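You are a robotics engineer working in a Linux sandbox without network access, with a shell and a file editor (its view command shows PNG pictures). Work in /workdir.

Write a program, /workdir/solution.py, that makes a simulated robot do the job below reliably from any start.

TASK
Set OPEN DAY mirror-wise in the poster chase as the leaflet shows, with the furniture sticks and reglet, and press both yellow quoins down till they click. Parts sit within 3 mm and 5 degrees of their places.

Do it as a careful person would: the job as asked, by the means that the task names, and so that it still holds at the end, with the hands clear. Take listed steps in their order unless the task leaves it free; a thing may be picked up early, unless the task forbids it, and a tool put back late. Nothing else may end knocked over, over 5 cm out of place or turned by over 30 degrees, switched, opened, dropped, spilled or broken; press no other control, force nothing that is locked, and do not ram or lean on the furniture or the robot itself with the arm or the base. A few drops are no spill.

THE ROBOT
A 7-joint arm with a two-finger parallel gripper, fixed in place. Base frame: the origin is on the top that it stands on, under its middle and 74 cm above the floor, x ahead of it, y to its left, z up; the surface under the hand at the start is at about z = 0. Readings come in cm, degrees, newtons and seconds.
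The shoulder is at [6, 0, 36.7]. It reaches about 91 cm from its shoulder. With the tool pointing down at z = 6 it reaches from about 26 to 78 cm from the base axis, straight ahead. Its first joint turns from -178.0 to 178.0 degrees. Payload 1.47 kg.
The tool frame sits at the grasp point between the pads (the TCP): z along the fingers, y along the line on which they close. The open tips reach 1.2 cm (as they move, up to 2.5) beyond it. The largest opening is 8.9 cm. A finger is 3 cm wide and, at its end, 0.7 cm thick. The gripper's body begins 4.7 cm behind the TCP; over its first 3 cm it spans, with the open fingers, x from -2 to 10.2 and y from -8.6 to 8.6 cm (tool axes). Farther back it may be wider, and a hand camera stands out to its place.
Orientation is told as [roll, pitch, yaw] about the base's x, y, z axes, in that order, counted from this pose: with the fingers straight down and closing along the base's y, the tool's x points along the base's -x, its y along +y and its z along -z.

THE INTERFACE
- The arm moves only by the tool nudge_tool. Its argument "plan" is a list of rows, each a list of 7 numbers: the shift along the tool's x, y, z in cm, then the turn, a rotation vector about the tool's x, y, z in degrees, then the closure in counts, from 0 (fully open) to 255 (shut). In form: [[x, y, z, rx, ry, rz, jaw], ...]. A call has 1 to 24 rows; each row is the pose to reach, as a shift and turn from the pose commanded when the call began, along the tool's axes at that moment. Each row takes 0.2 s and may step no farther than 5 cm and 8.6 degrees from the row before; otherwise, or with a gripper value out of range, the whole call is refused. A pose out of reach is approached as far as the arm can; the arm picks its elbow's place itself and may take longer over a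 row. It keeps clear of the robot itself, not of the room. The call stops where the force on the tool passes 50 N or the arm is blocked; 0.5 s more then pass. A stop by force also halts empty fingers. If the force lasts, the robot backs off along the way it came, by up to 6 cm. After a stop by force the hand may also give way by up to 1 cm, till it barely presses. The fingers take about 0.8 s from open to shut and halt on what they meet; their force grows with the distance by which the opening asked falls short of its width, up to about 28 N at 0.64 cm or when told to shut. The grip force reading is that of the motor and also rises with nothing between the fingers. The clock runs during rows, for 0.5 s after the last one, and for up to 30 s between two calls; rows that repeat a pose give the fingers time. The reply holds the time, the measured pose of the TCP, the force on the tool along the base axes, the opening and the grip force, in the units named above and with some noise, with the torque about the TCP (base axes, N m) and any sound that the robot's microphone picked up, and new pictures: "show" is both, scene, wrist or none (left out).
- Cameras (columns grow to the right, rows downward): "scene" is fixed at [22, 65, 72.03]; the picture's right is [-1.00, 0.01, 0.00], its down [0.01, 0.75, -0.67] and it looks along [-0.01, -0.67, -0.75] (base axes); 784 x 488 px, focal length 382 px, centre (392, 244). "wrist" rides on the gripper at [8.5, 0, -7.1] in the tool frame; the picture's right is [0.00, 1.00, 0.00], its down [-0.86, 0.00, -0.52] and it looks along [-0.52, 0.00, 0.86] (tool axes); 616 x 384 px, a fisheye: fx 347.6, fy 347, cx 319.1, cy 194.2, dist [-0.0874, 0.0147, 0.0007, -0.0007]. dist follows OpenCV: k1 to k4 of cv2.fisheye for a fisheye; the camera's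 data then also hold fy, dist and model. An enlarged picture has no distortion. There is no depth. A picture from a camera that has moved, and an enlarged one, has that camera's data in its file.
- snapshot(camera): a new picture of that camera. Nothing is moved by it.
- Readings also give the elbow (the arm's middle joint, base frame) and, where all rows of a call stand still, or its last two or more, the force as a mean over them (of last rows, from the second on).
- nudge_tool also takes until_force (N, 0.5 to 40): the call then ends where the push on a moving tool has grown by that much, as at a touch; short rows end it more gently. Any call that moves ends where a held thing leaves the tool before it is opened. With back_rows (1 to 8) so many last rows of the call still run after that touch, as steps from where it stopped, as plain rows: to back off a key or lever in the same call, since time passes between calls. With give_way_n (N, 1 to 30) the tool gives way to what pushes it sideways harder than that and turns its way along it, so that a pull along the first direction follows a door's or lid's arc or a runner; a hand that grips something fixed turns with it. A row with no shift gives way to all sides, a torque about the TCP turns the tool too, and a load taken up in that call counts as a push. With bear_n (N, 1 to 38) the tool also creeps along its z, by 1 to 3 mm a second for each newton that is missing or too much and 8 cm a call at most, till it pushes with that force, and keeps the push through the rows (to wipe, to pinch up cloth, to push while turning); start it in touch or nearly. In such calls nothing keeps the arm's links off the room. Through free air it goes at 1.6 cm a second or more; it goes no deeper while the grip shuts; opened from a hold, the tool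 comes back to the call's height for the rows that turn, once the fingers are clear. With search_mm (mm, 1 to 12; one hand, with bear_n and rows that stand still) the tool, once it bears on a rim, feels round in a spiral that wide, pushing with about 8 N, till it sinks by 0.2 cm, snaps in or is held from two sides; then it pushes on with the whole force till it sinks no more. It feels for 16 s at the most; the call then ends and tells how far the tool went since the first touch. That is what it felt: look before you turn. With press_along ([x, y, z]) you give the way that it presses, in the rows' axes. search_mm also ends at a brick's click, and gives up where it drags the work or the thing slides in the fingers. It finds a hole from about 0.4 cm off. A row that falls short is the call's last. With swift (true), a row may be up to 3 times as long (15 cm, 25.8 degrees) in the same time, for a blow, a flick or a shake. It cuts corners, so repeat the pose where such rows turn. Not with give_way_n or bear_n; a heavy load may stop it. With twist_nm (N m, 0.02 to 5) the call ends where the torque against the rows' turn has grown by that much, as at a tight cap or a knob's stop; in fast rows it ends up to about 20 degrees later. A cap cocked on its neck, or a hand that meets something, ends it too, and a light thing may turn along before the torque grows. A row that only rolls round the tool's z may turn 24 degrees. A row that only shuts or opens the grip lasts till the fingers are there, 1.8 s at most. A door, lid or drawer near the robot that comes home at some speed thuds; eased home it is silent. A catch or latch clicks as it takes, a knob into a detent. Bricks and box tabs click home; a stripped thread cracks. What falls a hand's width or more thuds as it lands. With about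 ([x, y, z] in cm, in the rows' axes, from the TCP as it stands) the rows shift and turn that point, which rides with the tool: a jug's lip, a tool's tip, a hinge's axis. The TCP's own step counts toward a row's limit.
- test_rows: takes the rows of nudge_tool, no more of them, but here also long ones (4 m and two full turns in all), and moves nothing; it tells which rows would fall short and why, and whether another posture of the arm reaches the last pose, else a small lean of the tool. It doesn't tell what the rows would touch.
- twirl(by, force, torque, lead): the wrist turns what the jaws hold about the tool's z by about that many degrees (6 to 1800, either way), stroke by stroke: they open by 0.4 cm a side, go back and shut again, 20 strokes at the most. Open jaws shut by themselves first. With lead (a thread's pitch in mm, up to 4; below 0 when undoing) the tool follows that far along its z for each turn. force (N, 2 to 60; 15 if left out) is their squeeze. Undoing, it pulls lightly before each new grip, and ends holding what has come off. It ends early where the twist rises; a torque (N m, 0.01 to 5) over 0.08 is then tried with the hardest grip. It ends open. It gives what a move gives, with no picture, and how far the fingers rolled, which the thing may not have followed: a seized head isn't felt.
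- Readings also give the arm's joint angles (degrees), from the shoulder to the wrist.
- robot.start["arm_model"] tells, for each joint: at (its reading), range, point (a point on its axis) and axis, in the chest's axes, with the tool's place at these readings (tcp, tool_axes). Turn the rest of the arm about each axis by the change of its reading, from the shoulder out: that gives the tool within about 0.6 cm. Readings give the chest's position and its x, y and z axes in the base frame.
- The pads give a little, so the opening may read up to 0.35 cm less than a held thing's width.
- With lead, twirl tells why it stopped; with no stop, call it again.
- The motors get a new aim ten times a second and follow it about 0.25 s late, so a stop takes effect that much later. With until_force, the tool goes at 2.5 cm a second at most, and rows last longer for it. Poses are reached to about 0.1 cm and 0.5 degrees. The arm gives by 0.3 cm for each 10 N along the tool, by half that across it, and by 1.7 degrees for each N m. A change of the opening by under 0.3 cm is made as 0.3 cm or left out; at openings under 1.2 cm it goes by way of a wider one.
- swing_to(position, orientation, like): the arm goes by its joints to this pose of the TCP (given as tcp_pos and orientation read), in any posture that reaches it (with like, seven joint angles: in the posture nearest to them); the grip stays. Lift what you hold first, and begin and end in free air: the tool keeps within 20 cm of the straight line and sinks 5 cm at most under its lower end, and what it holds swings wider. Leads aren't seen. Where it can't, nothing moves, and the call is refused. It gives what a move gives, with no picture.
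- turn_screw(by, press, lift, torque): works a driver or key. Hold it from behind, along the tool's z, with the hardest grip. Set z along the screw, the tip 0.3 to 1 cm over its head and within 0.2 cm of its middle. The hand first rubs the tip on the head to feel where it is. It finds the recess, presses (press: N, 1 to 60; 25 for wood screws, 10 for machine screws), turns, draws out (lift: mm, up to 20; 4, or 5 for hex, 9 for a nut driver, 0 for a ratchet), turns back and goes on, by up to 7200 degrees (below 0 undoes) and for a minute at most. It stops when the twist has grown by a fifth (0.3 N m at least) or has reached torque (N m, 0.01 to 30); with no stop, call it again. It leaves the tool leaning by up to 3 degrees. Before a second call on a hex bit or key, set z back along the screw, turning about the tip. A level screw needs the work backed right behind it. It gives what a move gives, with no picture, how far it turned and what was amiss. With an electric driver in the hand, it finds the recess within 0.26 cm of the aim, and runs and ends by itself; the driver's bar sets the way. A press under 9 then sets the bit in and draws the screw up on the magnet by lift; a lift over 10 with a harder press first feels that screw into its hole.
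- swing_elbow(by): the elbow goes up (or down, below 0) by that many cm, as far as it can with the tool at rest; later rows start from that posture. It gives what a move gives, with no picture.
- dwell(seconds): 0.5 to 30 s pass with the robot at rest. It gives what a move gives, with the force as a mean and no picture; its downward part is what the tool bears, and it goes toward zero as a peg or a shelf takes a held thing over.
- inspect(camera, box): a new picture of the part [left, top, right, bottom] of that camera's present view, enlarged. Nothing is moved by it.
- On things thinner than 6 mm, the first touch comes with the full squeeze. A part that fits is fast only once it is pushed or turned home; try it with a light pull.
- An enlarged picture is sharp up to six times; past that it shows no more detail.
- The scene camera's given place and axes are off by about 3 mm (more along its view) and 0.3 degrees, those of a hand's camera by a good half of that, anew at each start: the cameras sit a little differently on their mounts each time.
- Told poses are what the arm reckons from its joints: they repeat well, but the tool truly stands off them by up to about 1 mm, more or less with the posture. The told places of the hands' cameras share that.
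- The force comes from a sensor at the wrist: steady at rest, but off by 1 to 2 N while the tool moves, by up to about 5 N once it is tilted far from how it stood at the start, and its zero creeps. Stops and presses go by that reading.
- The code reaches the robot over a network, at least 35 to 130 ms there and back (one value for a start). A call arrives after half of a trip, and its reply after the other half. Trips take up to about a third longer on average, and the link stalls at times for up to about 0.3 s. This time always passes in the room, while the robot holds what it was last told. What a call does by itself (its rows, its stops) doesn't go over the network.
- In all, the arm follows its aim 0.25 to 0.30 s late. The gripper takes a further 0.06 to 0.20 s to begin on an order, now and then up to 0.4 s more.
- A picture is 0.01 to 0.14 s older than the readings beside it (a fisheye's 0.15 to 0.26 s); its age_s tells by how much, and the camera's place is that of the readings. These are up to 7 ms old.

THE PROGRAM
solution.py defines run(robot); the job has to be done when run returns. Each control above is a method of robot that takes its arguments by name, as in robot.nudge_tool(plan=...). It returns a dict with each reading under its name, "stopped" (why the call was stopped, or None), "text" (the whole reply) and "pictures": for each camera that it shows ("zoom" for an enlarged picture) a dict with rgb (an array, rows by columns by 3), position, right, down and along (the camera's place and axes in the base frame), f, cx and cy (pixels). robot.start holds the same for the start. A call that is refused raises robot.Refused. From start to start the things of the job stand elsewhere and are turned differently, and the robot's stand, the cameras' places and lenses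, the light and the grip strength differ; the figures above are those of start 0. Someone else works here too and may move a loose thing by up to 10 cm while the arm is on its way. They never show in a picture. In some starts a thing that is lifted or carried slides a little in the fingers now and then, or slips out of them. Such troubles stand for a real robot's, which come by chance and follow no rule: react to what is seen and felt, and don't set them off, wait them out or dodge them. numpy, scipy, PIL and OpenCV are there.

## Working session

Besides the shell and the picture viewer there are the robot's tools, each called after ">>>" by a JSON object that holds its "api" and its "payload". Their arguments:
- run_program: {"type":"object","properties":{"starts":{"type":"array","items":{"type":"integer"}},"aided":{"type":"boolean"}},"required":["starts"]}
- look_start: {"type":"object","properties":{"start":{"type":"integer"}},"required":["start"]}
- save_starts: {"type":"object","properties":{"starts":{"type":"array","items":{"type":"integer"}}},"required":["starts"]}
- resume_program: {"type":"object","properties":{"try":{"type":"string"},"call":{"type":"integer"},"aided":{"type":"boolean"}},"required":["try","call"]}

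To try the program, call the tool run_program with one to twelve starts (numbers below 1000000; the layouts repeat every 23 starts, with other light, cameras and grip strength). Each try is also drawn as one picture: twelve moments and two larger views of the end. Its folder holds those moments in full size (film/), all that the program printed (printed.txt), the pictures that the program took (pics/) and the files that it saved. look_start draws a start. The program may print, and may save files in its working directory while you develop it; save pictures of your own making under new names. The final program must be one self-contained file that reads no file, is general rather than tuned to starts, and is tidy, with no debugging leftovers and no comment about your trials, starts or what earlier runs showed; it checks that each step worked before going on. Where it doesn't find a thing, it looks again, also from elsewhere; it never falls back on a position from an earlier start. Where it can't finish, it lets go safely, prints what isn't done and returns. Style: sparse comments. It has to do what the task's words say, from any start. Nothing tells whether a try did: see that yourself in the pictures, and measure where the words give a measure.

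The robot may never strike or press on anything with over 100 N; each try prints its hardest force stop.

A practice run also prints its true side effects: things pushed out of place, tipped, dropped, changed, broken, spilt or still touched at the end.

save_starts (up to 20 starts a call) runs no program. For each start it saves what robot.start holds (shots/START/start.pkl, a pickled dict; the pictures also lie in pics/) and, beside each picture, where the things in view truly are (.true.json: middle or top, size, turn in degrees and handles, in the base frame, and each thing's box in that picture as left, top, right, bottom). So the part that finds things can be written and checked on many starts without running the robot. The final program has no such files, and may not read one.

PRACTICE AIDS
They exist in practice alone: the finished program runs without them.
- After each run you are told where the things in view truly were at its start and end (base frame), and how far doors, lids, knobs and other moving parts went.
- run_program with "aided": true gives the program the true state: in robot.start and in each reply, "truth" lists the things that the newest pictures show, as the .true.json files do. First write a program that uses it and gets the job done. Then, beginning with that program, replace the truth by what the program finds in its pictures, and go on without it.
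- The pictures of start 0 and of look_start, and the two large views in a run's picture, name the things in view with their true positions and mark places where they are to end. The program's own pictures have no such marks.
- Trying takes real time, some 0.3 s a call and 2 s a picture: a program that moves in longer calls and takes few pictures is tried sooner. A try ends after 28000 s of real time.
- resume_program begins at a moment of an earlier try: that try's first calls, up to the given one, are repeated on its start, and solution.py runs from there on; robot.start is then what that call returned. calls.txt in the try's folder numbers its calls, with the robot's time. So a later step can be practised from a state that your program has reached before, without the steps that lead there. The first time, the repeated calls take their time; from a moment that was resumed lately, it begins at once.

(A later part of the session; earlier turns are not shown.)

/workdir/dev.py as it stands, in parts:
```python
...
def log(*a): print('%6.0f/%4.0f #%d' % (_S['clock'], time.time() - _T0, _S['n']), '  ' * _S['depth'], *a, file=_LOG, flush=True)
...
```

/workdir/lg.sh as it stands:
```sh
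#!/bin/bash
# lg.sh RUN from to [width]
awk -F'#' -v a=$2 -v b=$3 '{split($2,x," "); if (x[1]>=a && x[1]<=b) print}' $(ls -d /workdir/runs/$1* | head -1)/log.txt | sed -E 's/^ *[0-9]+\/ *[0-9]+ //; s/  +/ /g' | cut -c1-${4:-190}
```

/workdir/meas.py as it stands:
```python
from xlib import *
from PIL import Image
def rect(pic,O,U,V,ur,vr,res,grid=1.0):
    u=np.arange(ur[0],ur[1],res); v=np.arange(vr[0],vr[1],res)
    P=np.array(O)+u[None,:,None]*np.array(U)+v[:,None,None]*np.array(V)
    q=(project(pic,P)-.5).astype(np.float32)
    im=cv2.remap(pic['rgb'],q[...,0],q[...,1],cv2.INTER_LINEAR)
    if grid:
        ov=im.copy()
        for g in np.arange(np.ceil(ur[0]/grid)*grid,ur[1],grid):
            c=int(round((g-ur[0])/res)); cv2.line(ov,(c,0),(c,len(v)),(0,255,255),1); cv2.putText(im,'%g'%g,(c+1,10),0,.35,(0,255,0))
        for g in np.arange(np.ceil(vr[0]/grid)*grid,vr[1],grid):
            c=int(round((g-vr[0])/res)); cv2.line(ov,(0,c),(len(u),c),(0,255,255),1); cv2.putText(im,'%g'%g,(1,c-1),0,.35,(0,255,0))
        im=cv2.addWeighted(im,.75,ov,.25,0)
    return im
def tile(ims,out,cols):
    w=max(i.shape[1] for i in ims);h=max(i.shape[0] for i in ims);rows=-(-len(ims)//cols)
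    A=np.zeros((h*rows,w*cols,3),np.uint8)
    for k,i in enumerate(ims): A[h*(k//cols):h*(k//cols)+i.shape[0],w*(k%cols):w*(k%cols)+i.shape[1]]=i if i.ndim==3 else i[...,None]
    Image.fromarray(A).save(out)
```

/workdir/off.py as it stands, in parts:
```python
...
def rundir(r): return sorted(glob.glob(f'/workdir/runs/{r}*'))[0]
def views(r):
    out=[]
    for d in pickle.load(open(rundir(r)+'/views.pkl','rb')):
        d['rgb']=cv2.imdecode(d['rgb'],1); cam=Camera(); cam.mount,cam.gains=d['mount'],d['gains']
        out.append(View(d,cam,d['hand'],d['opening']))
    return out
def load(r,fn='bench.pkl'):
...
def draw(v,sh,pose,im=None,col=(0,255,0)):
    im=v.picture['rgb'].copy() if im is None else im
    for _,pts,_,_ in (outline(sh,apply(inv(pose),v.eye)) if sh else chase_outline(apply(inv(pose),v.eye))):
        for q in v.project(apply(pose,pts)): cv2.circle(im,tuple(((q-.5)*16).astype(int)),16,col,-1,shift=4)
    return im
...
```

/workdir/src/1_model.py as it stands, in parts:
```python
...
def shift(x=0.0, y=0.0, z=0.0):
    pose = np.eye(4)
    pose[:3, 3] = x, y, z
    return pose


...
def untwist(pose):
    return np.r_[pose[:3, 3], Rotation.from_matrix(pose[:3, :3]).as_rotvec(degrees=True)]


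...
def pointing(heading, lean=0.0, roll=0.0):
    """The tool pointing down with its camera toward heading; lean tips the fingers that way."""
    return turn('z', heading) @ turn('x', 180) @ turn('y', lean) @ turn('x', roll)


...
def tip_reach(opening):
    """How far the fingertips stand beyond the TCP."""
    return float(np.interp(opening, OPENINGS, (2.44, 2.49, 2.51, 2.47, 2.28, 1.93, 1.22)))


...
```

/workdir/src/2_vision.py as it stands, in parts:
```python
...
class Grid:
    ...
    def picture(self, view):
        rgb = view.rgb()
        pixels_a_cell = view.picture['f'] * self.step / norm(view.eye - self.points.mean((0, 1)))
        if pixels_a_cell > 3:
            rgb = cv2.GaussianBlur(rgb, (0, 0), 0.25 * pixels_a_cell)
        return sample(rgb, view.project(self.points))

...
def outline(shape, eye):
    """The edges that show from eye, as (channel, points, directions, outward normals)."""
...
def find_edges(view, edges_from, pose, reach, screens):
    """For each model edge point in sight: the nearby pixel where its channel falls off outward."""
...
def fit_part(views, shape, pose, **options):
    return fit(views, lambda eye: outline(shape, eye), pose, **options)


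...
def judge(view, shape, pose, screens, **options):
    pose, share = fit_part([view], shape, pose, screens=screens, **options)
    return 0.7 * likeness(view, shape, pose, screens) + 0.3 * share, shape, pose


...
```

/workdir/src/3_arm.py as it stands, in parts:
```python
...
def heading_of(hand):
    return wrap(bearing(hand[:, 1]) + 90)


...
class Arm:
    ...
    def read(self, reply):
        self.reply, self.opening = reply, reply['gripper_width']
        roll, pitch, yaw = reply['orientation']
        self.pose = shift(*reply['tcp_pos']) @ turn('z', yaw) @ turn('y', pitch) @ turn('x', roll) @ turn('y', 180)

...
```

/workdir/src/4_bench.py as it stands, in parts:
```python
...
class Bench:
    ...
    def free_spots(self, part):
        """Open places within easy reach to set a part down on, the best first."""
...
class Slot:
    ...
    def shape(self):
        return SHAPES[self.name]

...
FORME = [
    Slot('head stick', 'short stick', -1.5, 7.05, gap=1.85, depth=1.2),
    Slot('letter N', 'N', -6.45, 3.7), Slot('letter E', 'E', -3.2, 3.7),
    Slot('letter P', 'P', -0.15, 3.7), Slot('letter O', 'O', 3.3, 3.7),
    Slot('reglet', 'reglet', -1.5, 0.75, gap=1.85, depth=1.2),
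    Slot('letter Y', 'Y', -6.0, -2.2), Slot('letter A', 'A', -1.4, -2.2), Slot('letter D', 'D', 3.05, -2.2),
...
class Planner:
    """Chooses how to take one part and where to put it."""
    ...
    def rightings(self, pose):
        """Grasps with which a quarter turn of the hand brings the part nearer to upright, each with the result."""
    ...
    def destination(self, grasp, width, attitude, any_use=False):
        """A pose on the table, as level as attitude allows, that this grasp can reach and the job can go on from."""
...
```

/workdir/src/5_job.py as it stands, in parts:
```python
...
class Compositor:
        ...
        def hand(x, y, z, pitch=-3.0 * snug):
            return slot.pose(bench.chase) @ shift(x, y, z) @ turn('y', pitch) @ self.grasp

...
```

```bash
cd /workdir && ./lg.sh 013_start5 250 262 170; echo; ./lg.sh 013_start5 378 416 170
```

```text
#250 . nudge 1 H(40.53,3.31,12.62 h-0.2 l-0.0 r0.0) w 8.85 F [0.1, -0.3, -0.2] [6, 2, 0, 154, 0, 23, 5] 
#250 inspect YP(43.92,3.28,1.55 y0.0 t0.0) letter Y
#251 recognise view54 [43.92 3.28 1.55] => [[0.96 Y P(43.89,3.19,1.55 y-0.1 t0.0)] [0.42 Y P(43.85,3.13,1.55 y142.7 t0.0)]]
#251 inspect => [-0.13 -0.09 -0. -0.01 -0. -0.13]
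#251 advance => True
#251 free_hand letter A
#251 advance letter A
#251 pick AP(32.72,-5.14,1.15 y42.2 t0.0) .
#252 . swing 0 H(33.90,-4.16,12.26 h42.2 l-0.1 r0.0) w 8.85 F [0.0, 0.2, 0.2] [-7, -7, -1, 167, 0, 20, -50] 
#253 . nudge 1 H(33.90,-4.15,12.25 h42.2 l-0.1 r0.0) w 6.84 F [0.1, -0.3, 0.1] [-7, -7, -1, 167, 0, 20, -50] 
#253 sight AP(32.72,-5.14,1.15 y42.2 t0.0)
#254 recognise view55 [32.72 -5.14 1.15] => [[0.92 A P(32.81,-5.11,1.15 y42.0 t0.0)] [0.60 V P(32.93,-5.00,1.15 y-136.3 t0.0)] [0.57 Y P(32.88,-5.05,1.15 y-138.0 t0.0)] .
#255 . nudge 3 H(32.82,-5.10,6.80 h42.2 l-0.1 r0.0) w 6.84 F [-0.3, 0.2, 0.5] [-8, 7, -1, 167, 1, 4, -54] 
#256 . nudge 9 6.0 H(32.91,-5.14,4.16 h42.1 l-0.1 r0.3) w 6.87 F [0.0, 1.0, 2.6] [-9, 16, 0, 165, 2, -2, -54] stopped in row 9: F 
#257 . nudge 4 H(33.92,-4.14,12.27 h42.1 l-0.1 r0.1) w 6.84 F [0.3, -0.1, 0.1] [-5, -7, -3, 167, -1, 20, -49] 
#257 !! TROUBLE the fingers met something at the A
#257 free_hand letter A
#257 advance letter A
#257 pick AP(32.81,-5.11,1.15 y42.0 t0.0) .
#258 . swing 0 H(33.91,-4.14,12.27 h42.1 l-0.1 r0.1) w 6.84 F [0.0, -0.3, 0.0] [-5, -7, -3, 167, -1, 20, -49] 
#258 sight AP(32.81,-5.11,1.15 y42.0 t0.0)
#259 recognise view56 [32.81 -5.11 1.15] => [[0.25 B P(32.51,-5.41,1.15 y142.5 t0.0)] [0.23 B P(31.31,-5.41,1.15 y-45.0 t0.0)] [0.21 P P(32.06,-6.61,1.15 y75.0 t0.0)] ..6
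#259 recognise view56 [32.81 -5.11 1.15] => [[0.35 B P(34.43,-6.08,2.55 y151.5 t90.0)] [0.31 N P(34.31,-6.61,1.80 y37.5 t90.0)] [0.31 D P(34.24,-6.73,2.11 y-55.3 t90.0)] 
#259 !! TROUBLE the A is not where it was
#259 free_hand letter A
#259 advance letter A
#259 look_at [32.81 -5.11 1.15] 18 42
#260 . swing 0 H(34.16,-4.25,33.58 h34.4 l10.0 r0.3) w 6.84 F [0.1, -0.3, 0.0] [-14, -45, 0, 154, 8, 64, -51] 
#261 . nudge 1 H(34.16,-4.25,33.56 h34.5 l10.0 r0.2) w 8.85 F [0.3, -0.4, 0.3] [-14, -44, 0, 154, 8, 64, -51] 
#262 look_at => view57
#262 observe view57 [32.81 -5.11 1.15] 20
#262 recognise view57 [ 32.9 -10.61 1. ] => [[0.82 A P(32.90,-10.54,1.15 y41.3 t0.0)] [0.57 V P(33.03,-10.43,1.15 y-136.1 t0.0)] [0.50 Y P(32.98,-10.45,1.15 y-138.6 t0.0)
#262 pick AP(32.90,-10.54,1.15 y41.3 t0.0) .

#378 recognise view77 [56.07 5.58 2.57] => [[0.88 long stick P(56.04,5.37,1.20 y90.4 t0.0)]]
#378 inspect => [-0.23 -0.05 0. -0. 0.01 0.13]
#378 advance => True
#378 free_hand long quoin
#378 advance long quoin
#378 pick long quoinP(69.74,-8.34,0.65 y-148.4 t90.0) .
#379 . swing 0 H(60.39,-0.79,15.27 h10.6 l1.7 r28.2) w 8.88 F [0.1, 0.0, 0.5] [19, 28, -13, 113, -34, 40, 24] 
#380 . swing 0 H(66.91,-3.77,10.66 h-58.3 l55.1 r0.1) w 8.88 F [-0.3, 0.5, 0.3] [34, 47, -29, 106, -69, 33, 136] 
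#381 . nudge 1 H(66.90,-3.78,10.65 h-58.2 l55.1 r0.1) w 7.59 F [-0.3, 0.2, 0.5] [34, 47, -29, 106, -69, 33, 136] 
#381 sight long quoinP(69.74,-8.34,0.65 y-148.4 t90.0)
#382 recognise view78 [69.74 -8.34 0.65] => [[0.88 long quoin P(69.49,-8.28,0.65 y-148.1 t90.0)] [0.76 long quoin P(69.46,-8.25,0.65 y31.9 t90.0)] [0.76 short quoin P(68.
#382 recognise view78 [69.74 -8.34 0.65] => [[0.67 long quoin H(69.37,-8.09,1.05 h29.1 l-0.0 r-0.0)] [0.60 short quoin H(68.71,-8.78,1.05 h22.8 l-0.0 r-0.0)]]
#383 . nudge 3 H(68.53,-6.86,6.21 h-58.3 l55.0 r0.1) w 7.59 F [-0.3, 0.5, 0.5] [30, 56, -30, 99, -71, 28, 138] 
#384 . nudge 9 6.0 H(68.56,-6.80,2.76 h-58.2 l55.1 r0.1) w 7.59 F [-0.2, 0.5, 0.3] [28, 61, -28, 96, -72, 29, 142] 
#385 . nudge 1 H(68.56,-6.79,2.78 h-58.2 l55.1 r0.1) w 5.79 F [-0.5, 0.3, 0.5] [28, 61, -28, 96, -72, 29, 142] 
#386 . nudge 4 H(68.58,-6.78,7.24 h-58.2 l55.1 r0.1) w 5.79 F [-0.5, 0.6, 0.2] [29, 54, -29, 100, -72, 29, 138] 
#386 pick => T[H(68.57,-6.80,2.75 h-58.1 l55.0 r-0.0) o7.6 -> P(42.00,24.00,1.05 y-86.3 t0.0) c4.3]
#386 put_down P(42.00,24.00,1.05 y-86.3 t0.0) 5.80
#387 . swing 0 H(65.03,-2.97,8.76 h-56.6 l44.7 r16.1) w 5.79 F [-0.3, 0.2, 0.2] [27, 47, -20, 101, -52, 42, 106] 
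#388 . swing 0 H(59.17,3.28,8.78 h-43.1 l21.5 r29.2) w 5.79 F [-0.1, -0.4, 0.2] [24, 43, -10, 100, -32, 54, 76] 
#389 . swing 0 H(51.93,12.50,8.84 h-17.0 l-12.0 r25.5) w 5.79 F [0.4, -0.6, 0.0] [23, 40, -3, 99, -10, 65, 47] 
#390 . swing 0 H(44.16,24.15,7.29 h3.7 l-35.1 r-0.2) w 5.79 F [0.2, -1.1, 0.2] [23, 44, 3, 97, 10, 71, 16] 
#391 . nudge 10 6.0 H(44.10,24.11,3.38 h3.6 l-35.0 r-0.1) w 5.79 F [-0.1, -0.7, 0.6] [23, 49, 3, 95, 10, 67, 15] 
#392 . nudge 4 4.0 H(44.10,24.13,2.88 h3.6 l-35.1 r-0.1) w 5.79 F [0.3, -0.1, 0.2] [23, 50, 3, 95, 10, 67, 15] 
#392 release 6.90
#393 . nudge 1 H(44.09,24.13,2.87 h3.6 l-35.1 r-0.1) w 6.87 F [0.3, -0.1, 0.3] [23, 50, 3, 95, 10, 67, 15] 
#394 . nudge 4 H(44.07,24.12,6.81 h3.7 l-35.1 r0.0) w 6.87 F [0.7, -0.2, 0.2] [22, 45, 3, 97, 10, 70, 16] 
#394 advance => False
#394 free_hand long quoin
#394 advance long quoin
#394 pick long quoinP(42.00,24.00,1.09 y-86.3 t0.0) .
#395 . swing 0 H(41.91,25.43,13.04 h93.9 l-0.1 r0.1) w 6.87 F [0.0, -0.2, 0.4] [33, 15, 1, 135, -1, 29, -57] 
#396 . nudge 1 H(41.92,25.43,13.05 h93.9 l-0.1 r0.0) w 5.49 F [-0.1, 0.2, 0.5] [33, 15, 1, 135, -1, 29, -57] 
#396 sight long quoinP(42.00,24.00,1.09 y-86.3 t0.0)
#397 recognise view79 [42. 24. 1.09] => [[0.96 long quoin P(42.04,23.96,1.05 y93.5 t0.0)] [0.87 short quoin P(42.09,23.15,1.05 y93.5 t0.0)] [0.44 long quoin P(42.45,23.65
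#397 recognise view79 [42. 24. 1.09] => [[0.90 long quoin H(42.05,23.78,1.05 h93.5 l-0.0 r-0.0)] [0.83 short quoin H(42.01,24.46,1.05 h93.3 l0.0 r-0.0)]]
#398 . nudge 3 H(42.01,23.92,7.52 h93.4 l-0.0 r0.2) w 3.09 F [0.3, -0.4, 0.6] [32, 23, 1, 136, -1, 20, -58] 
#399 . nudge 9 6.0 H(42.03,23.95,3.97 h93.4 l-0.0 r0.2) w 3.09 F [0.3, -0.4, 0.4] [32, 29, 1, 135, -2, 15, -57] 
#400 . nudge 1 H(42.03,23.96,3.97 h93.4 l-0.0 r0.2) w 1.29 F [0.1, -0.2, 0.8] [32, 29, 1, 135, -2, 15, -57] 
#401 . nudge 5 H(42.02,23.94,8.51 h93.5 l-0.1 r-0.2) w 1.29 F [0.5, -0.5, 0.2] [31, 21, 2, 136, -2, 22, -58] 
#401 pick => T[H(42.04,23.96,4.00 h93.5 l0.0 r-0.0) o3.1 -> None c0.2]
#401 insert long quoin
#402 . swing 0 H(48.44,-1.58,8.49 h0.2 l0.1 r-0.1) w 1.29 F [0.5, -0.3, 0.4] [-2, 20, 0, 138, 0, 21, -2] 
#403 check_chase view80 [.]
#403 fit [ 0.17 -0.08 -0. 0. -0. -0.06] 0.73
#403 check_chase => True
#403 check_grasp 
#404 fit [ 0.17 -0.05 -0. 0.02 0.94 -0.6 ] 1.00
#404 fit [-0.41 -0.05 0.03 0.02 0.51 -0.56] 0.88
#404 fit [ 0.08 -0.03 0.01 0.03 -0.31 -0.36] 0.23
#404 fit [-0.01 -0.05 0.2 0.03 5.37 -0.65] 0.97
#405 . nudge 2 H(48.39,-1.64,7.41 h0.6 l0.8 r-0.1) w 1.29 F [0.3, -0.5, 0.2] [-2, 22, 0, 138, 0, 18, -3] 
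#406 . nudge 12 5.0 H(48.39,-1.66,4.62 h0.6 l0.6 r0.0) w 1.29 F [-2.3, -1.4, 0.6] [-2, 27, 0, 137, 0, 14, -3] 
#406 release 1.75
#407 . nudge 1 H(48.45,-1.59,4.65 h1.1 l1.0 r0.3) w 1.77 F [0.4, -0.6, 0.7] [-1, 27, 0, 137, 0, 13, -3] 
#408 . nudge 4 H(48.46,-1.62,8.66 h1.1 l1.0 r0.3) w 1.77 F [0.3, -0.6, 0.4] [-1, 20, 0, 139, 0, 19, -3] 
#408 advance => False
#408 free_hand long quoin
#408 advance long quoin
#408 press long quoinP(48.63,-1.65,1.69 y0.2 t0.0) long quoin
#409 . nudge 1 H(48.47,-1.62,8.65 h1.1 l1.0 r0.3) w 0.0 F [0.1, -0.7, 0.3] [-1, 20, 0, 139, 0, 19, -3] 
#410 . swing 0 H(48.70,-1.62,7.56 h0.3 l0.1 r0.2) w 0.0 F [0.1, -0.4, 1.0] [-1, 22, 0, 137, 0, 19, -2] 
#411 . nudge 11 4.0 H(48.65,-1.62,5.08 h0.3 l0.1 r0.2) w 0.0 F [0.0, -0.7, 1.2] [-1, 27, 0, 136, 0, 16, -2] stopped in row 11: F 
#412 . nudge 18 14 H(48.63,-1.62,5.08 h0.3 l-0.0 r0.2) w 0.0 F [-1.1, -0.6, 2.3] [-1, 27, 0, 136, 0, 16, -2] stopped in row 7: F 
#413 . nudge 18 26 H(48.64,-1.62,4.97 h0.3 l-0.1 r0.2) w 0.0 F [-1.1, -0.3, 2.5] [-1, 27, 0, 136, 0, 16, -2] stopped in row 12: F {'heard': 'snap'}
#414 . nudge 17 40 H(48.65,-1.62,4.97 h0.3 l-0.2 r-0.1) w 0.0 F [-1.8, 0.1, 3.5] [-2, 27, 0, 136, 0, 16, -2] stopped in row 16: F 
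#415 . nudge 2 H(48.61,-1.68,8.91 h0.3 l-0.1 r0.0) w 0.0 F [0.2, -0.5, 0.6] [-2, 20, 0, 137, 0, 22, -2] 
#415 !! TROUBLE the long quoin has not clicked
#415 free_hand long quoin
#415 advance long quoin
#415 press long quoinP(48.63,-1.65,1.69 y0.2 t0.0) long quoin
#416 . swing 0 H(48.70,-1.66,7.60 h0.3 l-0.2 r0.0) w 0.0 F [0.5, -0.5, 0.6] [-2, 22, 0, 137, 0, 20, -2] 
```

```bash
cd /workdir; for r in 013_start0 013_start5; do echo $r; grep calibrate runs/$r/log.txt | cut -c20-; awk '/ insert /{n=$(NF-1)" "$NF} /swing/{h=$0; sub(/.* h/,"h",h); sub(/ .*/,"",h)} /check_chase view/{getline; a=$0; sub(/.*fit/,"",a)} /check_grasp/{getline; b=$0; sub(/.*fit/,"",b); print n, h, a, "|", b} /inspect =>/{c=$0; sub(/.*=>/,"",c); print "      ->" c}' runs/$r/log.txt | sed -E 's/  +/ /g; s/ -?0\. / /g; s/ -?0\. / /g'| awk '/^ ->/{printf "%s",$0; next}{printf "\n%s",$0}' | sed -E 's/ -?0\.01 / /g'; echo; done
```

```text
013_start0
  calibrate  => [P(47.37,19.20,-0.01 y177.8 t0.0) 0.63]
  calibrate  => [P(47.37,19.20,0.17 y177.8 t0.0) 0.65]

head stick h-2.5 [ 0.05 -0.03 -0.03] 0.63 | [-0.01 -0.04 0.09 0.04 0.21 0.49] 0.67 -> [-0.05 -1.94 -0.74] -> [ 0.04 0.19 -0.1 ]
letter N h-2.6 [-0.06 -0.02 -0.02] 0.41 | [-0.01 -0.03 0.15 1.18 0.04] 0.59 -> [ 0.15 -1.09 0.43] -> [ 0.14 0.11] -> [ 0.15 0.13 0.09] -> [ 0.13 0.13 0.1 ]
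letter E h-2.6 [-0.02 0.04 0.01] 0.67 | [-0.18 -0.05 0.29 0.06 4.42 0.05] 0.74 -> [ 0.26 -1.12 -0.66] -> [ 0.3 0.02 -0.09] -> [ 0.14 0.13 -0.18] -> [ 0.16 0.12 -0.16]
letter P h-2.1 [ 0.1 0.06] 0.68 | [ -0.03 0.05 0.07 5.41 -0.06] 0.54 -> [ 0.17 -1.13 0.13] -> [ 0.21 -0.02] -> [ 0.07 0.13 -0.13]
letter O h-2.1 [-0.04 -0.02] 0.65 | [ 0.06 -0.03 0.13 0.07 0.5 -0.21] 0.60 -> [ 0.16 -1.07 0.1 ] -> [ 0.21 0.04 -0.09] -> [ 0.1 0.16 -0.15]
insert reglet h-2.4 [ 0.11 0.1 ] 0.52 | [ -0.02 0.06 0.02 0.1 0.34] 0.62 -> [-0.14 -1.96 -0.35] -> [-0.04 0.1 -0.26]
letter Y h-2.3 [-0.12 -0.09 -0.14] 0.44 | [-0.2 0.36 0.03 2.66 -0.12] 0.57 -> [ 0.18 -1.19 -0.32] -> [ 0.16 -0.07 -0.52] -> [ 0.15 0.04 0.08] -> [ 0.15 0.05 -0.01]
letter A h-2.4 [ 0.04 0.07 -0.08] 0.44 | [-0.12 -0.05 0.32 0.06 -0.15 -0.02] 0.60 -> [ 0.1 -1.11 -0.34] -> [ 0.12 -0.02 -0.15]
letter D h-2.3 [-0.01 -0.04 -0.02] 0.64 | [-0.21 -0.05 0.31 0.08 3.09 -0.08] 0.48
letter D h-2.3 [-0.04 0.06 -0. ] 0.71 | [-0.04 -0.06 0.18 0.13 0.04 -0.17] 0.61 -> [ 0.19 -1.11 -0.53] -> [ 0.27 -0.03 -0.1 ] -> [ 0.19 0.09 -0.02] -> [ 0.17 0.12 0.13]
foot stick h-2.5 [ 0.08 -0.06 -0.09] 0.58 | [ 0.07 -0.03 0.07 0.03 0.62 0.42] 0.39 -> [ 0.02 -0.39 0.89] -> [ 0.03 -0. 0.18]
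side stick h87.7 [0.05 0.18 0.07] 0.64 | [ 0.09 -0.05 0.08 0.05 0.27 -0.2 ] 0.78 -> [-0.02 -0.13 -0.51] -> [ -0. 0.12]
013_start5
  calibrate  => [P(49.87,5.43,-0.05 y0.1 t0.0) 0.76]
  calibrate  => [P(49.87,5.43,-0.00 y0.1 t0.0) 0.76]

head stick h0.1 [ 0.09 0.06 0.07] 0.75 | [ 0.02 -0.02 -0.04 -0.38 -0.01] 0.89 -> [-0.1 -1.86 -0.01 0.04] -> [-0.06 -0.05 -0.05]
letter N h0.2 [-0.02 -0.02 0.08] 0.88 | [ 0.24 0.36 -0.04 3.24 -0.14] 0.62 -> [-0. -1.06 -0.02] -> [ 0.02 -0.02 0.01]
letter E h-0.0 [-0.06 0. 0.01] 0.67 | [-0.02 -0.03 0.02 0.09 -0.14] 0.94 -> [ 0.05 -1.01 0.3 ] -> [ 0.06 -0.02 0.1 ]
letter P h0.1 [ 0.02 -0.04 -0.03] 0.86 | [ 0.03 -0.04 0.02 0.08 0.47 0.03] 0.86 -> [ 0.02 -1.01 -0.07] -> [ 0.04 0.04 -0.12]
letter O h0.1 [ 0.03 -0. -0.09] 0.88 | [-0.05 -0.03 0.04 -0.03 -3.17 -0.1 ] 0.72 -> [ 0.06 -1.08 -0.01] -> [ 0.07 -0.01 -0.08]
insert reglet h0.0 [-0.07 -0.03 -0.01] 0.60 | [ 0.11 -0.05 0.06 0.06 -1.18 -0.29] 0.87 -> [ 0.04 -1.88 0.26] -> [ 0.1 0.06 0.03]
letter Y h0.3 [ 0.17 0.09 -0.1 ] 0.69 | [ 0.08 0.06 -0.02 -3.07 -0.14] 0.61 -> [-0.1 -1.09 0.17] -> [-0.13 -0.09 -0.13]
letter A h0.3 [-0.09 0.11] 0.67 | [ 0.13 -0.05 0.08 0.05 -2.15 -0.11] 0.57 -> [-0.01 -1.05 -0.15] -> [ -0.07 -0.01 -0.07]
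letter D h0.3 [-0. 0. 0.07] 0.68 | [ 0.15 -0.03 0.07 1.64 -0.14] 0.52 -> [ 0.03 -1.06 -0.04] -> [ 0.08 -0.05 0.07]
foot stick h0.1 [-0.11 0.04 0.01] 0.62 | [-0.13 -0.34 -0.11] 0.72 -> [ 0.02 -0.19 -0.01 0.49] -> [ 0.05 -0.07 -0.01 -0.14]
side stick h90.1 [ 0.12 0.05 0.06] 0.72 | [ -0.05 0.05 0.05 -0.91 -0.2 ] 0.73 -> [-0.23 -0.05 0.13]
long quoin h0.2 [ 0.17 -0.08 -0.06] 0.73 | [ 0.17 -0.05 0.02 0.94 -0.6 ] 1.00
```

```bash
cd /workdir && ./lg.sh 013_start0 407 413 150; ./lg.sh 013_start0 470 476 150;  tail -32 runs/013_start0/log.txt | grep -v " \. " | cut -c14-190;  grep "pick =>" runs/013_start0/log.txt | tail -13 | cut -c14-150
```

```text
#407 . nudge 4 H(63.09,19.54,7.76 h-117.5 l0.1 r0.0) w 5.08 F [-0.4, -0.1, 0.4] [20, 45, -2, 93, 2, 40, 135] 
#407 pick => T[H(63.08,19.53,3.28 h-117.6 l-0.0 r0.0) o6.9 -> None c1.4]
#407 insert letter D
#408 . swing 0 H(44.02,22.63,7.95 h-2.3 l-0.0 r0.1) w 5.08 F [-0.4, 0.0, 0.1] [30, 23, 0, 134, 0, 22, 33] 
#409 check_chase view76 [.]
#409 fit [-0.01 -0.04 -0. -0. 0. -0.02] 0.64
#409 check_chase => True
#409 check_grasp 
#410 fit [-0.21 -0.05 0.31 0.08 3.09 -0.08] 0.48
#410 fit [ 0.13 -0.01 0.07 0.01 2.56 0.01] 0.12
#410 fit [-0.22 -0.02 -0.02 0.04 -3.82 -0.06] 0.34
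#410 fit [ 0.24 -0.04 0.02 0.14 6.18 -0.12] 0.48
#411 . nudge 2 H(44.60,22.57,7.28 h-2.2 l-6.3 r-0.2) w 5.08 F [-0.4, -0.2, 0.2] [25, 27, 3, 128, 3, 30, 28] 
#412 . nudge 12 5.0 H(44.57,22.58,5.96 h-2.3 l-6.2 r-0.1) w 5.08 F [-0.1, 0.0, 0.8] [25, 29, 3, 127, 3, 28, 28] stopped in row 7: F 
#413 . nudge 2 H(44.53,22.60,8.34 h-2.2 l-6.3 r-0.1) w 5.08 F [-0.6, 0.0, 0.2] [25, 25, 3, 128, 3, 31, 28] 
#413 !! TROUBLE the letter D met something on its way down
#413 free_hand letter D
#413 put_down P(16.00,30.00,1.15 y-108.4 t0.0) 5.28
#470 . swing 0 H(37.33,2.06,12.64 h17.1 l0.3 r0.0) w 0.0 F [-0.5, -0.4, 0.3] [7, -2, -4, 161, 0, 21, -13] 
#471 . nudge 1 H(37.35,2.08,12.63 h17.2 l0.2 r0.1) w 5.44 F [-0.5, 0.1, 0.2] [7, -2, -4, 161, 0, 21, -13] 
#471 sight short stickP(35.92,1.64,0.80 y17.3 t0.0)
#472 recognise view85 [35.92 1.64 0.8 ] => [[0.84 long stick P(34.80,1.35,0.80 y16.6 t0.0)] [0.82 short stick P(35.83,1.61,0.80 y16.9 t0.0)]]
#472 !! TROUBLE the short stick is not where it was
#472 free_hand foot stick
#472 advance foot stick
#472 pick short stickP(24.38,20.44,0.80 y173.3 t0.0) .
#473 . swing 0 H(25.86,20.26,12.65 h-6.5 l0.2 r-0.1) w 5.44 F [-0.3, -0.5, 0.3] [43, -8, 2, 166, 0, 21, 51] 
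#473 sight short stickP(24.38,20.44,0.80 y173.3 t0.0)
#474 recognise view86 [24.38 20.44 0.8 ] => [[0.88 short stick P(24.31,20.37,0.80 y173.1 t0.0)] [0.67 long stick P(25.33,20.20,0.80 y173.0 t0.0)]]
#475 . nudge 3 H(24.29,20.38,7.12 h-7.0 l-0.0 r0.1) w 3.43 F [-0.7, -0.3, 0.2] [44, 7, 2, 167, -3, 5, 57] 
#476 . nudge 9 6.0 H(24.37,20.36,3.63 h-7.1 l-0.0 r0.1) w 3.43 F [-0.5, 0.1, 0.3] [47, 18, -1, 165, -4, -3, 58] 
655    pick => T[H(29.95,29.95,2.36 h51.2 l-0.0 r-0.0) o7.6 -> P(30.00,30.00,0.65 y141.4 t90.0) c0.0]
655    put_down P(30.00,30.00,0.65 y141.4 t90.0) 5.80
658      release 6.90
660  advance => False
660  free_hand long quoin
660  advance long quoin
660    pick long quoinP(30.00,30.00,0.68 y141.3 t90.0) .
662      sight long quoinP(30.00,30.00,0.68 y141.3 t90.0)
663        recognise view107 [30.   30.    0.68] => [[0.97 long quoin P(29.98,30.01,0.65 y141.0 t90.0)] [0.86 long quoin P(30.01,30.10,0.65 y-39.0 t90.0)] [0.86 short quoin P(30
663        recognise view107 [30.   30.    0.68] => [[0.79 long quoin H(30.23,30.34,1.05 h141.1 l0.0 r0.0)] [0.63 short quoin H(30.64,29.50,1.05 h141.2 l-0.0 r0.0)]]
667    pick => T[H(29.98,30.01,2.36 h51.0 l-0.0 r-0.0) o7.6 -> P(30.00,30.00,0.65 y141.4 t90.0) c0.0]
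667    put_down P(30.00,30.00,0.65 y141.4 t90.0) 5.80
670      release 6.90
672  advance => False
506    pick => T[H(34.85,1.32,3.61 h16.9 l-0.0 r-0.0) o3.4 -> None c0.3]
535    pick => T[H(26.23,33.86,2.35 h79.7 l-0.0 r-0.0) o7.6 -> P(30.00,30.00,0.65 y81.4 t90.0) c0.1]
547    pick => T[H(29.90,29.95,2.72 h81.7 l-0.0 r-0.0) o3.9 -> P(30.00,30.00,0.65 y111.4 t90.0) c0.1]
559    pick => T[H(29.94,30.03,2.36 h21.3 l-0.0 r-0.0) o7.6 -> P(30.00,30.00,0.65 y141.4 t90.0) c0.1]
571    pick => T[H(30.00,30.02,2.36 h51.0 l-0.0 r-0.0) o7.6 -> P(30.00,30.00,0.65 y141.4 t90.0) c0.0]
583    pick => T[H(29.95,30.13,2.36 h51.2 l-0.0 r-0.0) o7.6 -> P(30.00,30.00,0.65 y141.4 t90.0) c0.0]
595    pick => T[H(29.94,29.99,2.36 h50.8 l-0.0 r-0.0) o7.6 -> P(30.00,30.00,0.65 y141.4 t90.0) c0.0]
607    pick => T[H(29.96,29.98,2.36 h51.0 l-0.0 r-0.0) o7.6 -> P(30.00,30.00,0.65 y141.4 t90.0) c0.0]
619    pick => T[H(29.97,29.98,2.36 h50.9 l-0.0 r-0.0) o7.6 -> P(30.00,30.00,0.65 y141.4 t90.0) c0.0]
631    pick => T[H(29.99,30.06,2.36 h51.2 l-0.0 r-0.0) o7.6 -> P(30.00,30.00,0.65 y141.4 t90.0) c0.0]
643    pick => T[H(29.98,30.04,2.36 h51.1 l-0.0 r-0.0) o7.6 -> P(30.00,30.00,0.65 y141.4 t90.0) c0.0]
655    pick => T[H(29.95,29.95,2.36 h51.2 l-0.0 r-0.0) o7.6 -> P(30.00,30.00,0.65 y141.4 t90.0) c0.0]
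667    pick => T[H(29.98,30.01,2.36 h51.0 l-0.0 r-0.0) o7.6 -> P(30.00,30.00,0.65 y141.4 t90.0) c0.0]
```

```bash
cd /workdir && cat > t_q.py <<'E'
from off import *
c=load('013_start0'); b=c.bench
part=[p for p in b.loose if p.shape.name=='long quoin'][0]
P=Planner(c.arm,b,part,FORME[11])
print(np.array(b.free_spots(part))[:,:2].tolist(), np.array(b.unknown).round(0).tolist())
t=time.time()
for tr,res in P.rightings(part.pose):
    r=inv(pointing(heading_of(tr.pick)))@tr.pick
    d=P.destination(tr.grasp,tr.width,res)
    print(round(heading_of(tr.pick)),round(np.degrees(np.arctan2(r[0,2],r[0,0]))),tr.cost,None if d is None else d[:3,3],time.time()-t)
V=views('013_start0'); 
import re
L=open(rundir('013_start0')+'/log.txt').read()
idx=[int(i)+1 for i in re.findall(r'check_chase view(\d+)',L)]
tile([cv2.resize(V[i].picture['rgb'],(400,400)) for i in idx],'my/a.png',4)
E
python3 t_q.py
```

```text
[[30.0, 30.0], [26.0, 30.0], [30.0, 26.0], [22.0, 30.0], [26.0, 26.0], [28.0, 22.0], [18.0, 30.0], [22.0, 26.0], [24.0, 22.0], [28.0, 18.0], [2.0, 30.0], [24.0, 18.0], [28.0, 14.0], [14.0, 32.0], [10.0, 32.0], [32.0, 34.0]] []
51 -30 0.857143148016465 None 0.528656005859375
51 -35 1.0000002864370674 None 1.0539047718048096
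```

View /workdir/my/a.png

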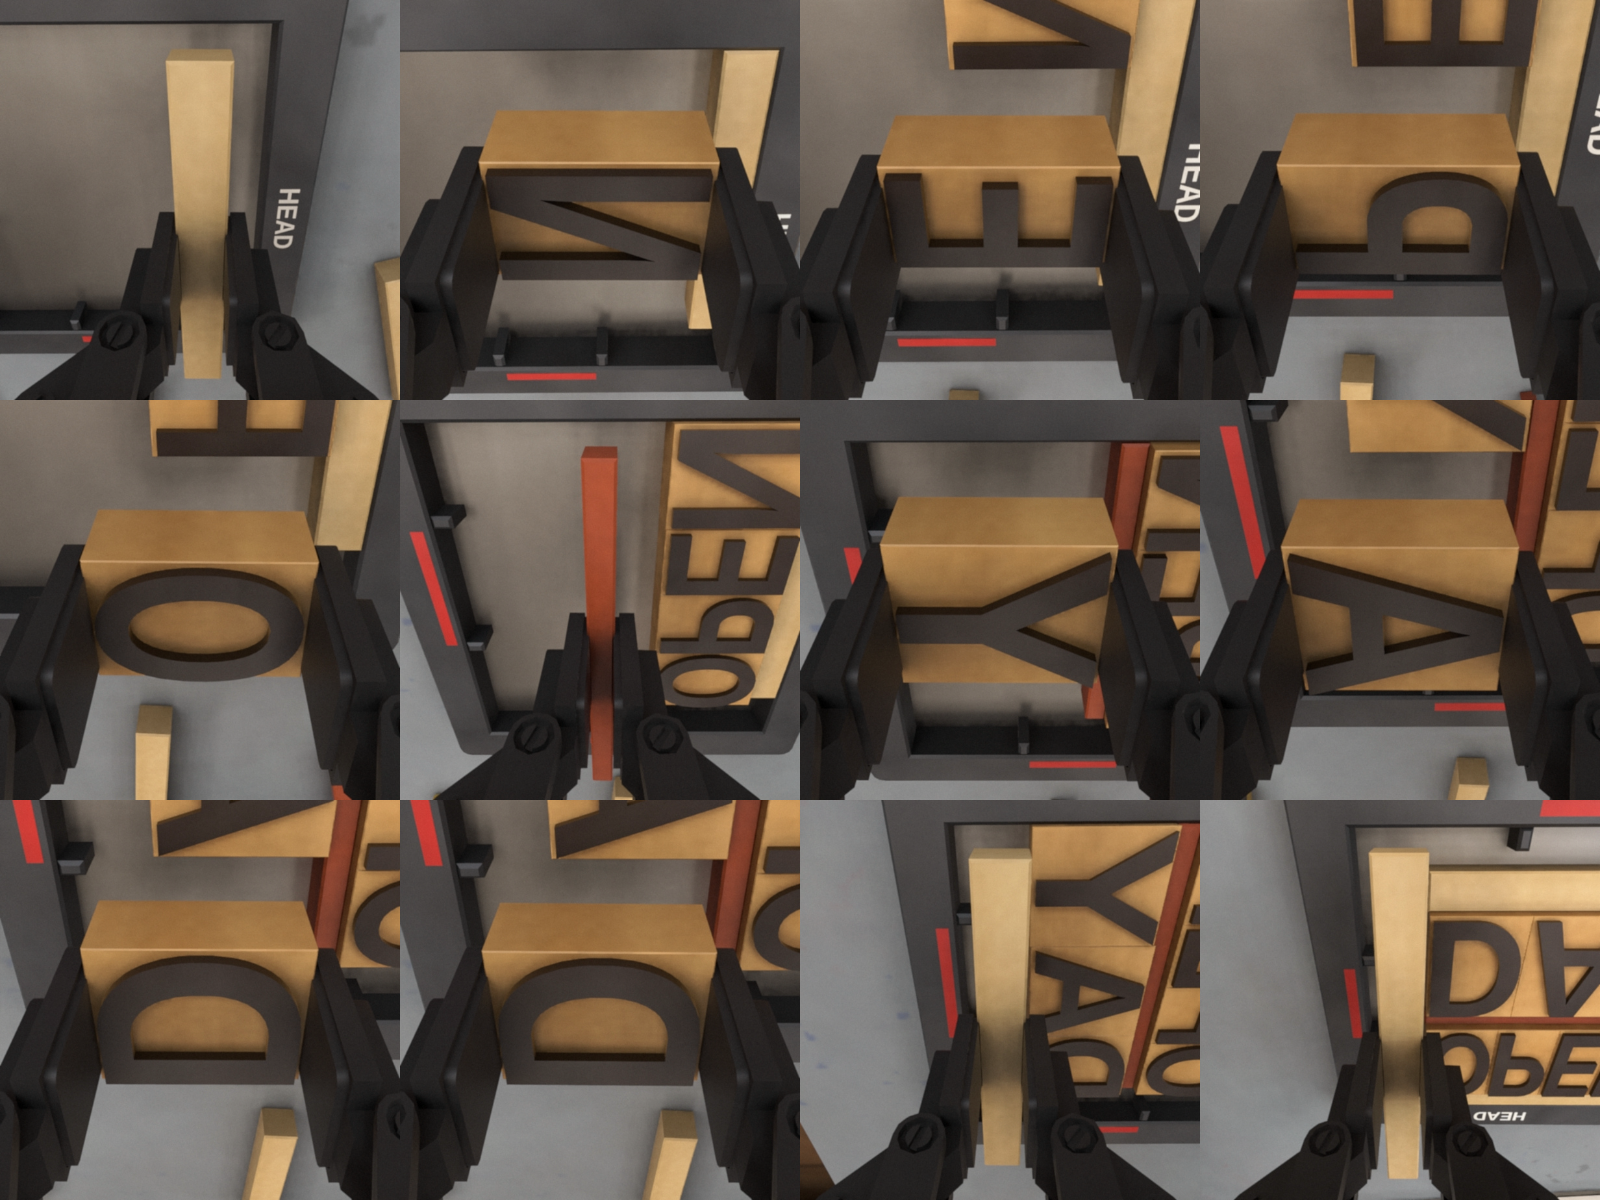

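```bash
cd /workdir && cat > t_hand.py <<'E'
from off import *
import re
ims=[]
for run in sys.argv[1:]:
    V=views(run); L=open(rundir(run)+'/log.txt').read()
    for title,i in re.findall(r' insert ([\w ]+)\n(?:.*\n)+?.*check_chase view(\d+)',L):
        slot=[s for s in FORME if s.title==title][0]; sh=slot.shape; v=V[int(i)+1]
        if sh.kind!='letter': continue
        l,w,h=sh.size; best=[]
        for hd in (0,180):
            g=shift(max(0,1.85-l/2),0,h/2-slot.depth+tip_reach(w))@pointing(hd); p0=v.hand@inv(g)
            s,_,p=judge(v,sh,p0,(),spread=(0.3,0.05,0.1,0.1,0.1,0.5),axes=v.hand)
            best.append((s,p,p0))
        s,p,p0=max(best,key=lambda t:t[0])
        _,share=fit_part([v],sh,p,spread=(0.3,0.05,0.1,0.1,0.1,0.5),axes=v.hand,reaches=(.1,))
        q,sh2=fit_part([v],sh,p,spread=(0.3,0.05,0.2,0.1,5,0.5),axes=v.hand,reaches=(.2,.1))
        print(title,round(s,2),untwist(inv(p0)@p),round(share,2),untwist(inv(p0)@q),round(sh2,2))
        im=draw(v,sh,p)
        pts,pix,out,good=find_edges(v,lambda e:outline(sh,e),p,0.25,())
        for q in pix[good]: cv2.circle(im,tuple(((q-.5)*16).astype(int)),16,(255,0,0),-1,shift=4)
        ims.append(im[130:480,80:540])
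tile(ims[:9],'my/a.png',3)
E
python3 t_hand.py 013_start0 013_start5
```

```text
letter N 0.9 [ 0.13  0.06  0.21 -0.   -0.01 -0.04] 0.8 [ 0.22  0.09  0.31 -0.    0.23 -0.04] 0.68
letter E 0.91 [-0.15 -0.07  0.23  0.    0.   -0.  ] 0.89 [-0.26 -0.07  0.42  0.    3.52 -0.  ] 0.77
letter P 0.93 [-0.06 -0.07  0.17  0.01  0.   -0.09] 0.75 [-0.15 -0.1   0.29  0.01  4.52 -0.14] 0.65
letter O 0.88 [-0.07  0.05  0.11 -0.01 -0.01 -0.19] 0.77 [-0.03  0.07  0.15 -0.01 -0.42 -0.34] 0.73
letter Y 0.91 [-0.08 -0.05  0.2   0.   -0.    0.04] 0.69 [-0.16 -0.13  0.28  0.01  0.84 -0.02] 0.69
letter A 0.92 [-0.09 -0.1   0.28  0.01  0.   -0.08] 0.8 [-0.13 -0.12  0.34  0.01  0.14 -0.11] 0.84
letter D 0.85 [-0.09 -0.09  0.13  0.01  0.   -0.11] 0.68 [-0.2  -0.12  0.28  0.01 -1.19 -0.11] 0.78
letter D 0.9 [-0.02 -0.09  0.14  0.01 -0.   -0.22] 0.73 [-0.08 -0.11  0.25  0.02 -1.08 -0.36] 0.81
letter N 0.91 [ 0.01 -0.05 -0.02 -0.    0.   -0.15] 0.82 [ 0.04 -0.07  0.02 -0.01  0.33 -0.24] 0.7
letter E 0.96 [-0.02 -0.03 -0.    0.    0.   -0.12] 0.84 [-0.01 -0.04  0.01  0.    0.06 -0.19] 0.88
letter P 0.92 [ 0.02 -0.06  0.01  0.    0.01  0.01] 0.83 [ 0.02 -0.07  0.    0.01  0.42  0.02] 0.85
letter O 0.89 [-0.08 -0.05 -0.01  0.    0.   -0.01] 0.74 [-0.09 -0.06 -0.02  0.   -0.21 -0.01] 0.72
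letter Y 0.94 [-0.01 -0.05 -0.08 -0.   -0.01 -0.15] 0.8 [-0.01 -0.07 -0.08 -0.   -0.69 -0.18] 0.75
letter A 0.97 [ 0.06 -0.08 -0.01  0.   -0.01 -0.1 ] 0.89 [ 0.07 -0.08 -0.01  0.   -0.1  -0.12] 0.74
letter D 0.87 [ 0.12 -0.04 -0.01  0.    0.    0.02] 0.72 [ 0.12 -0.06 -0.    0.01  0.61  0.02] 0.78
```

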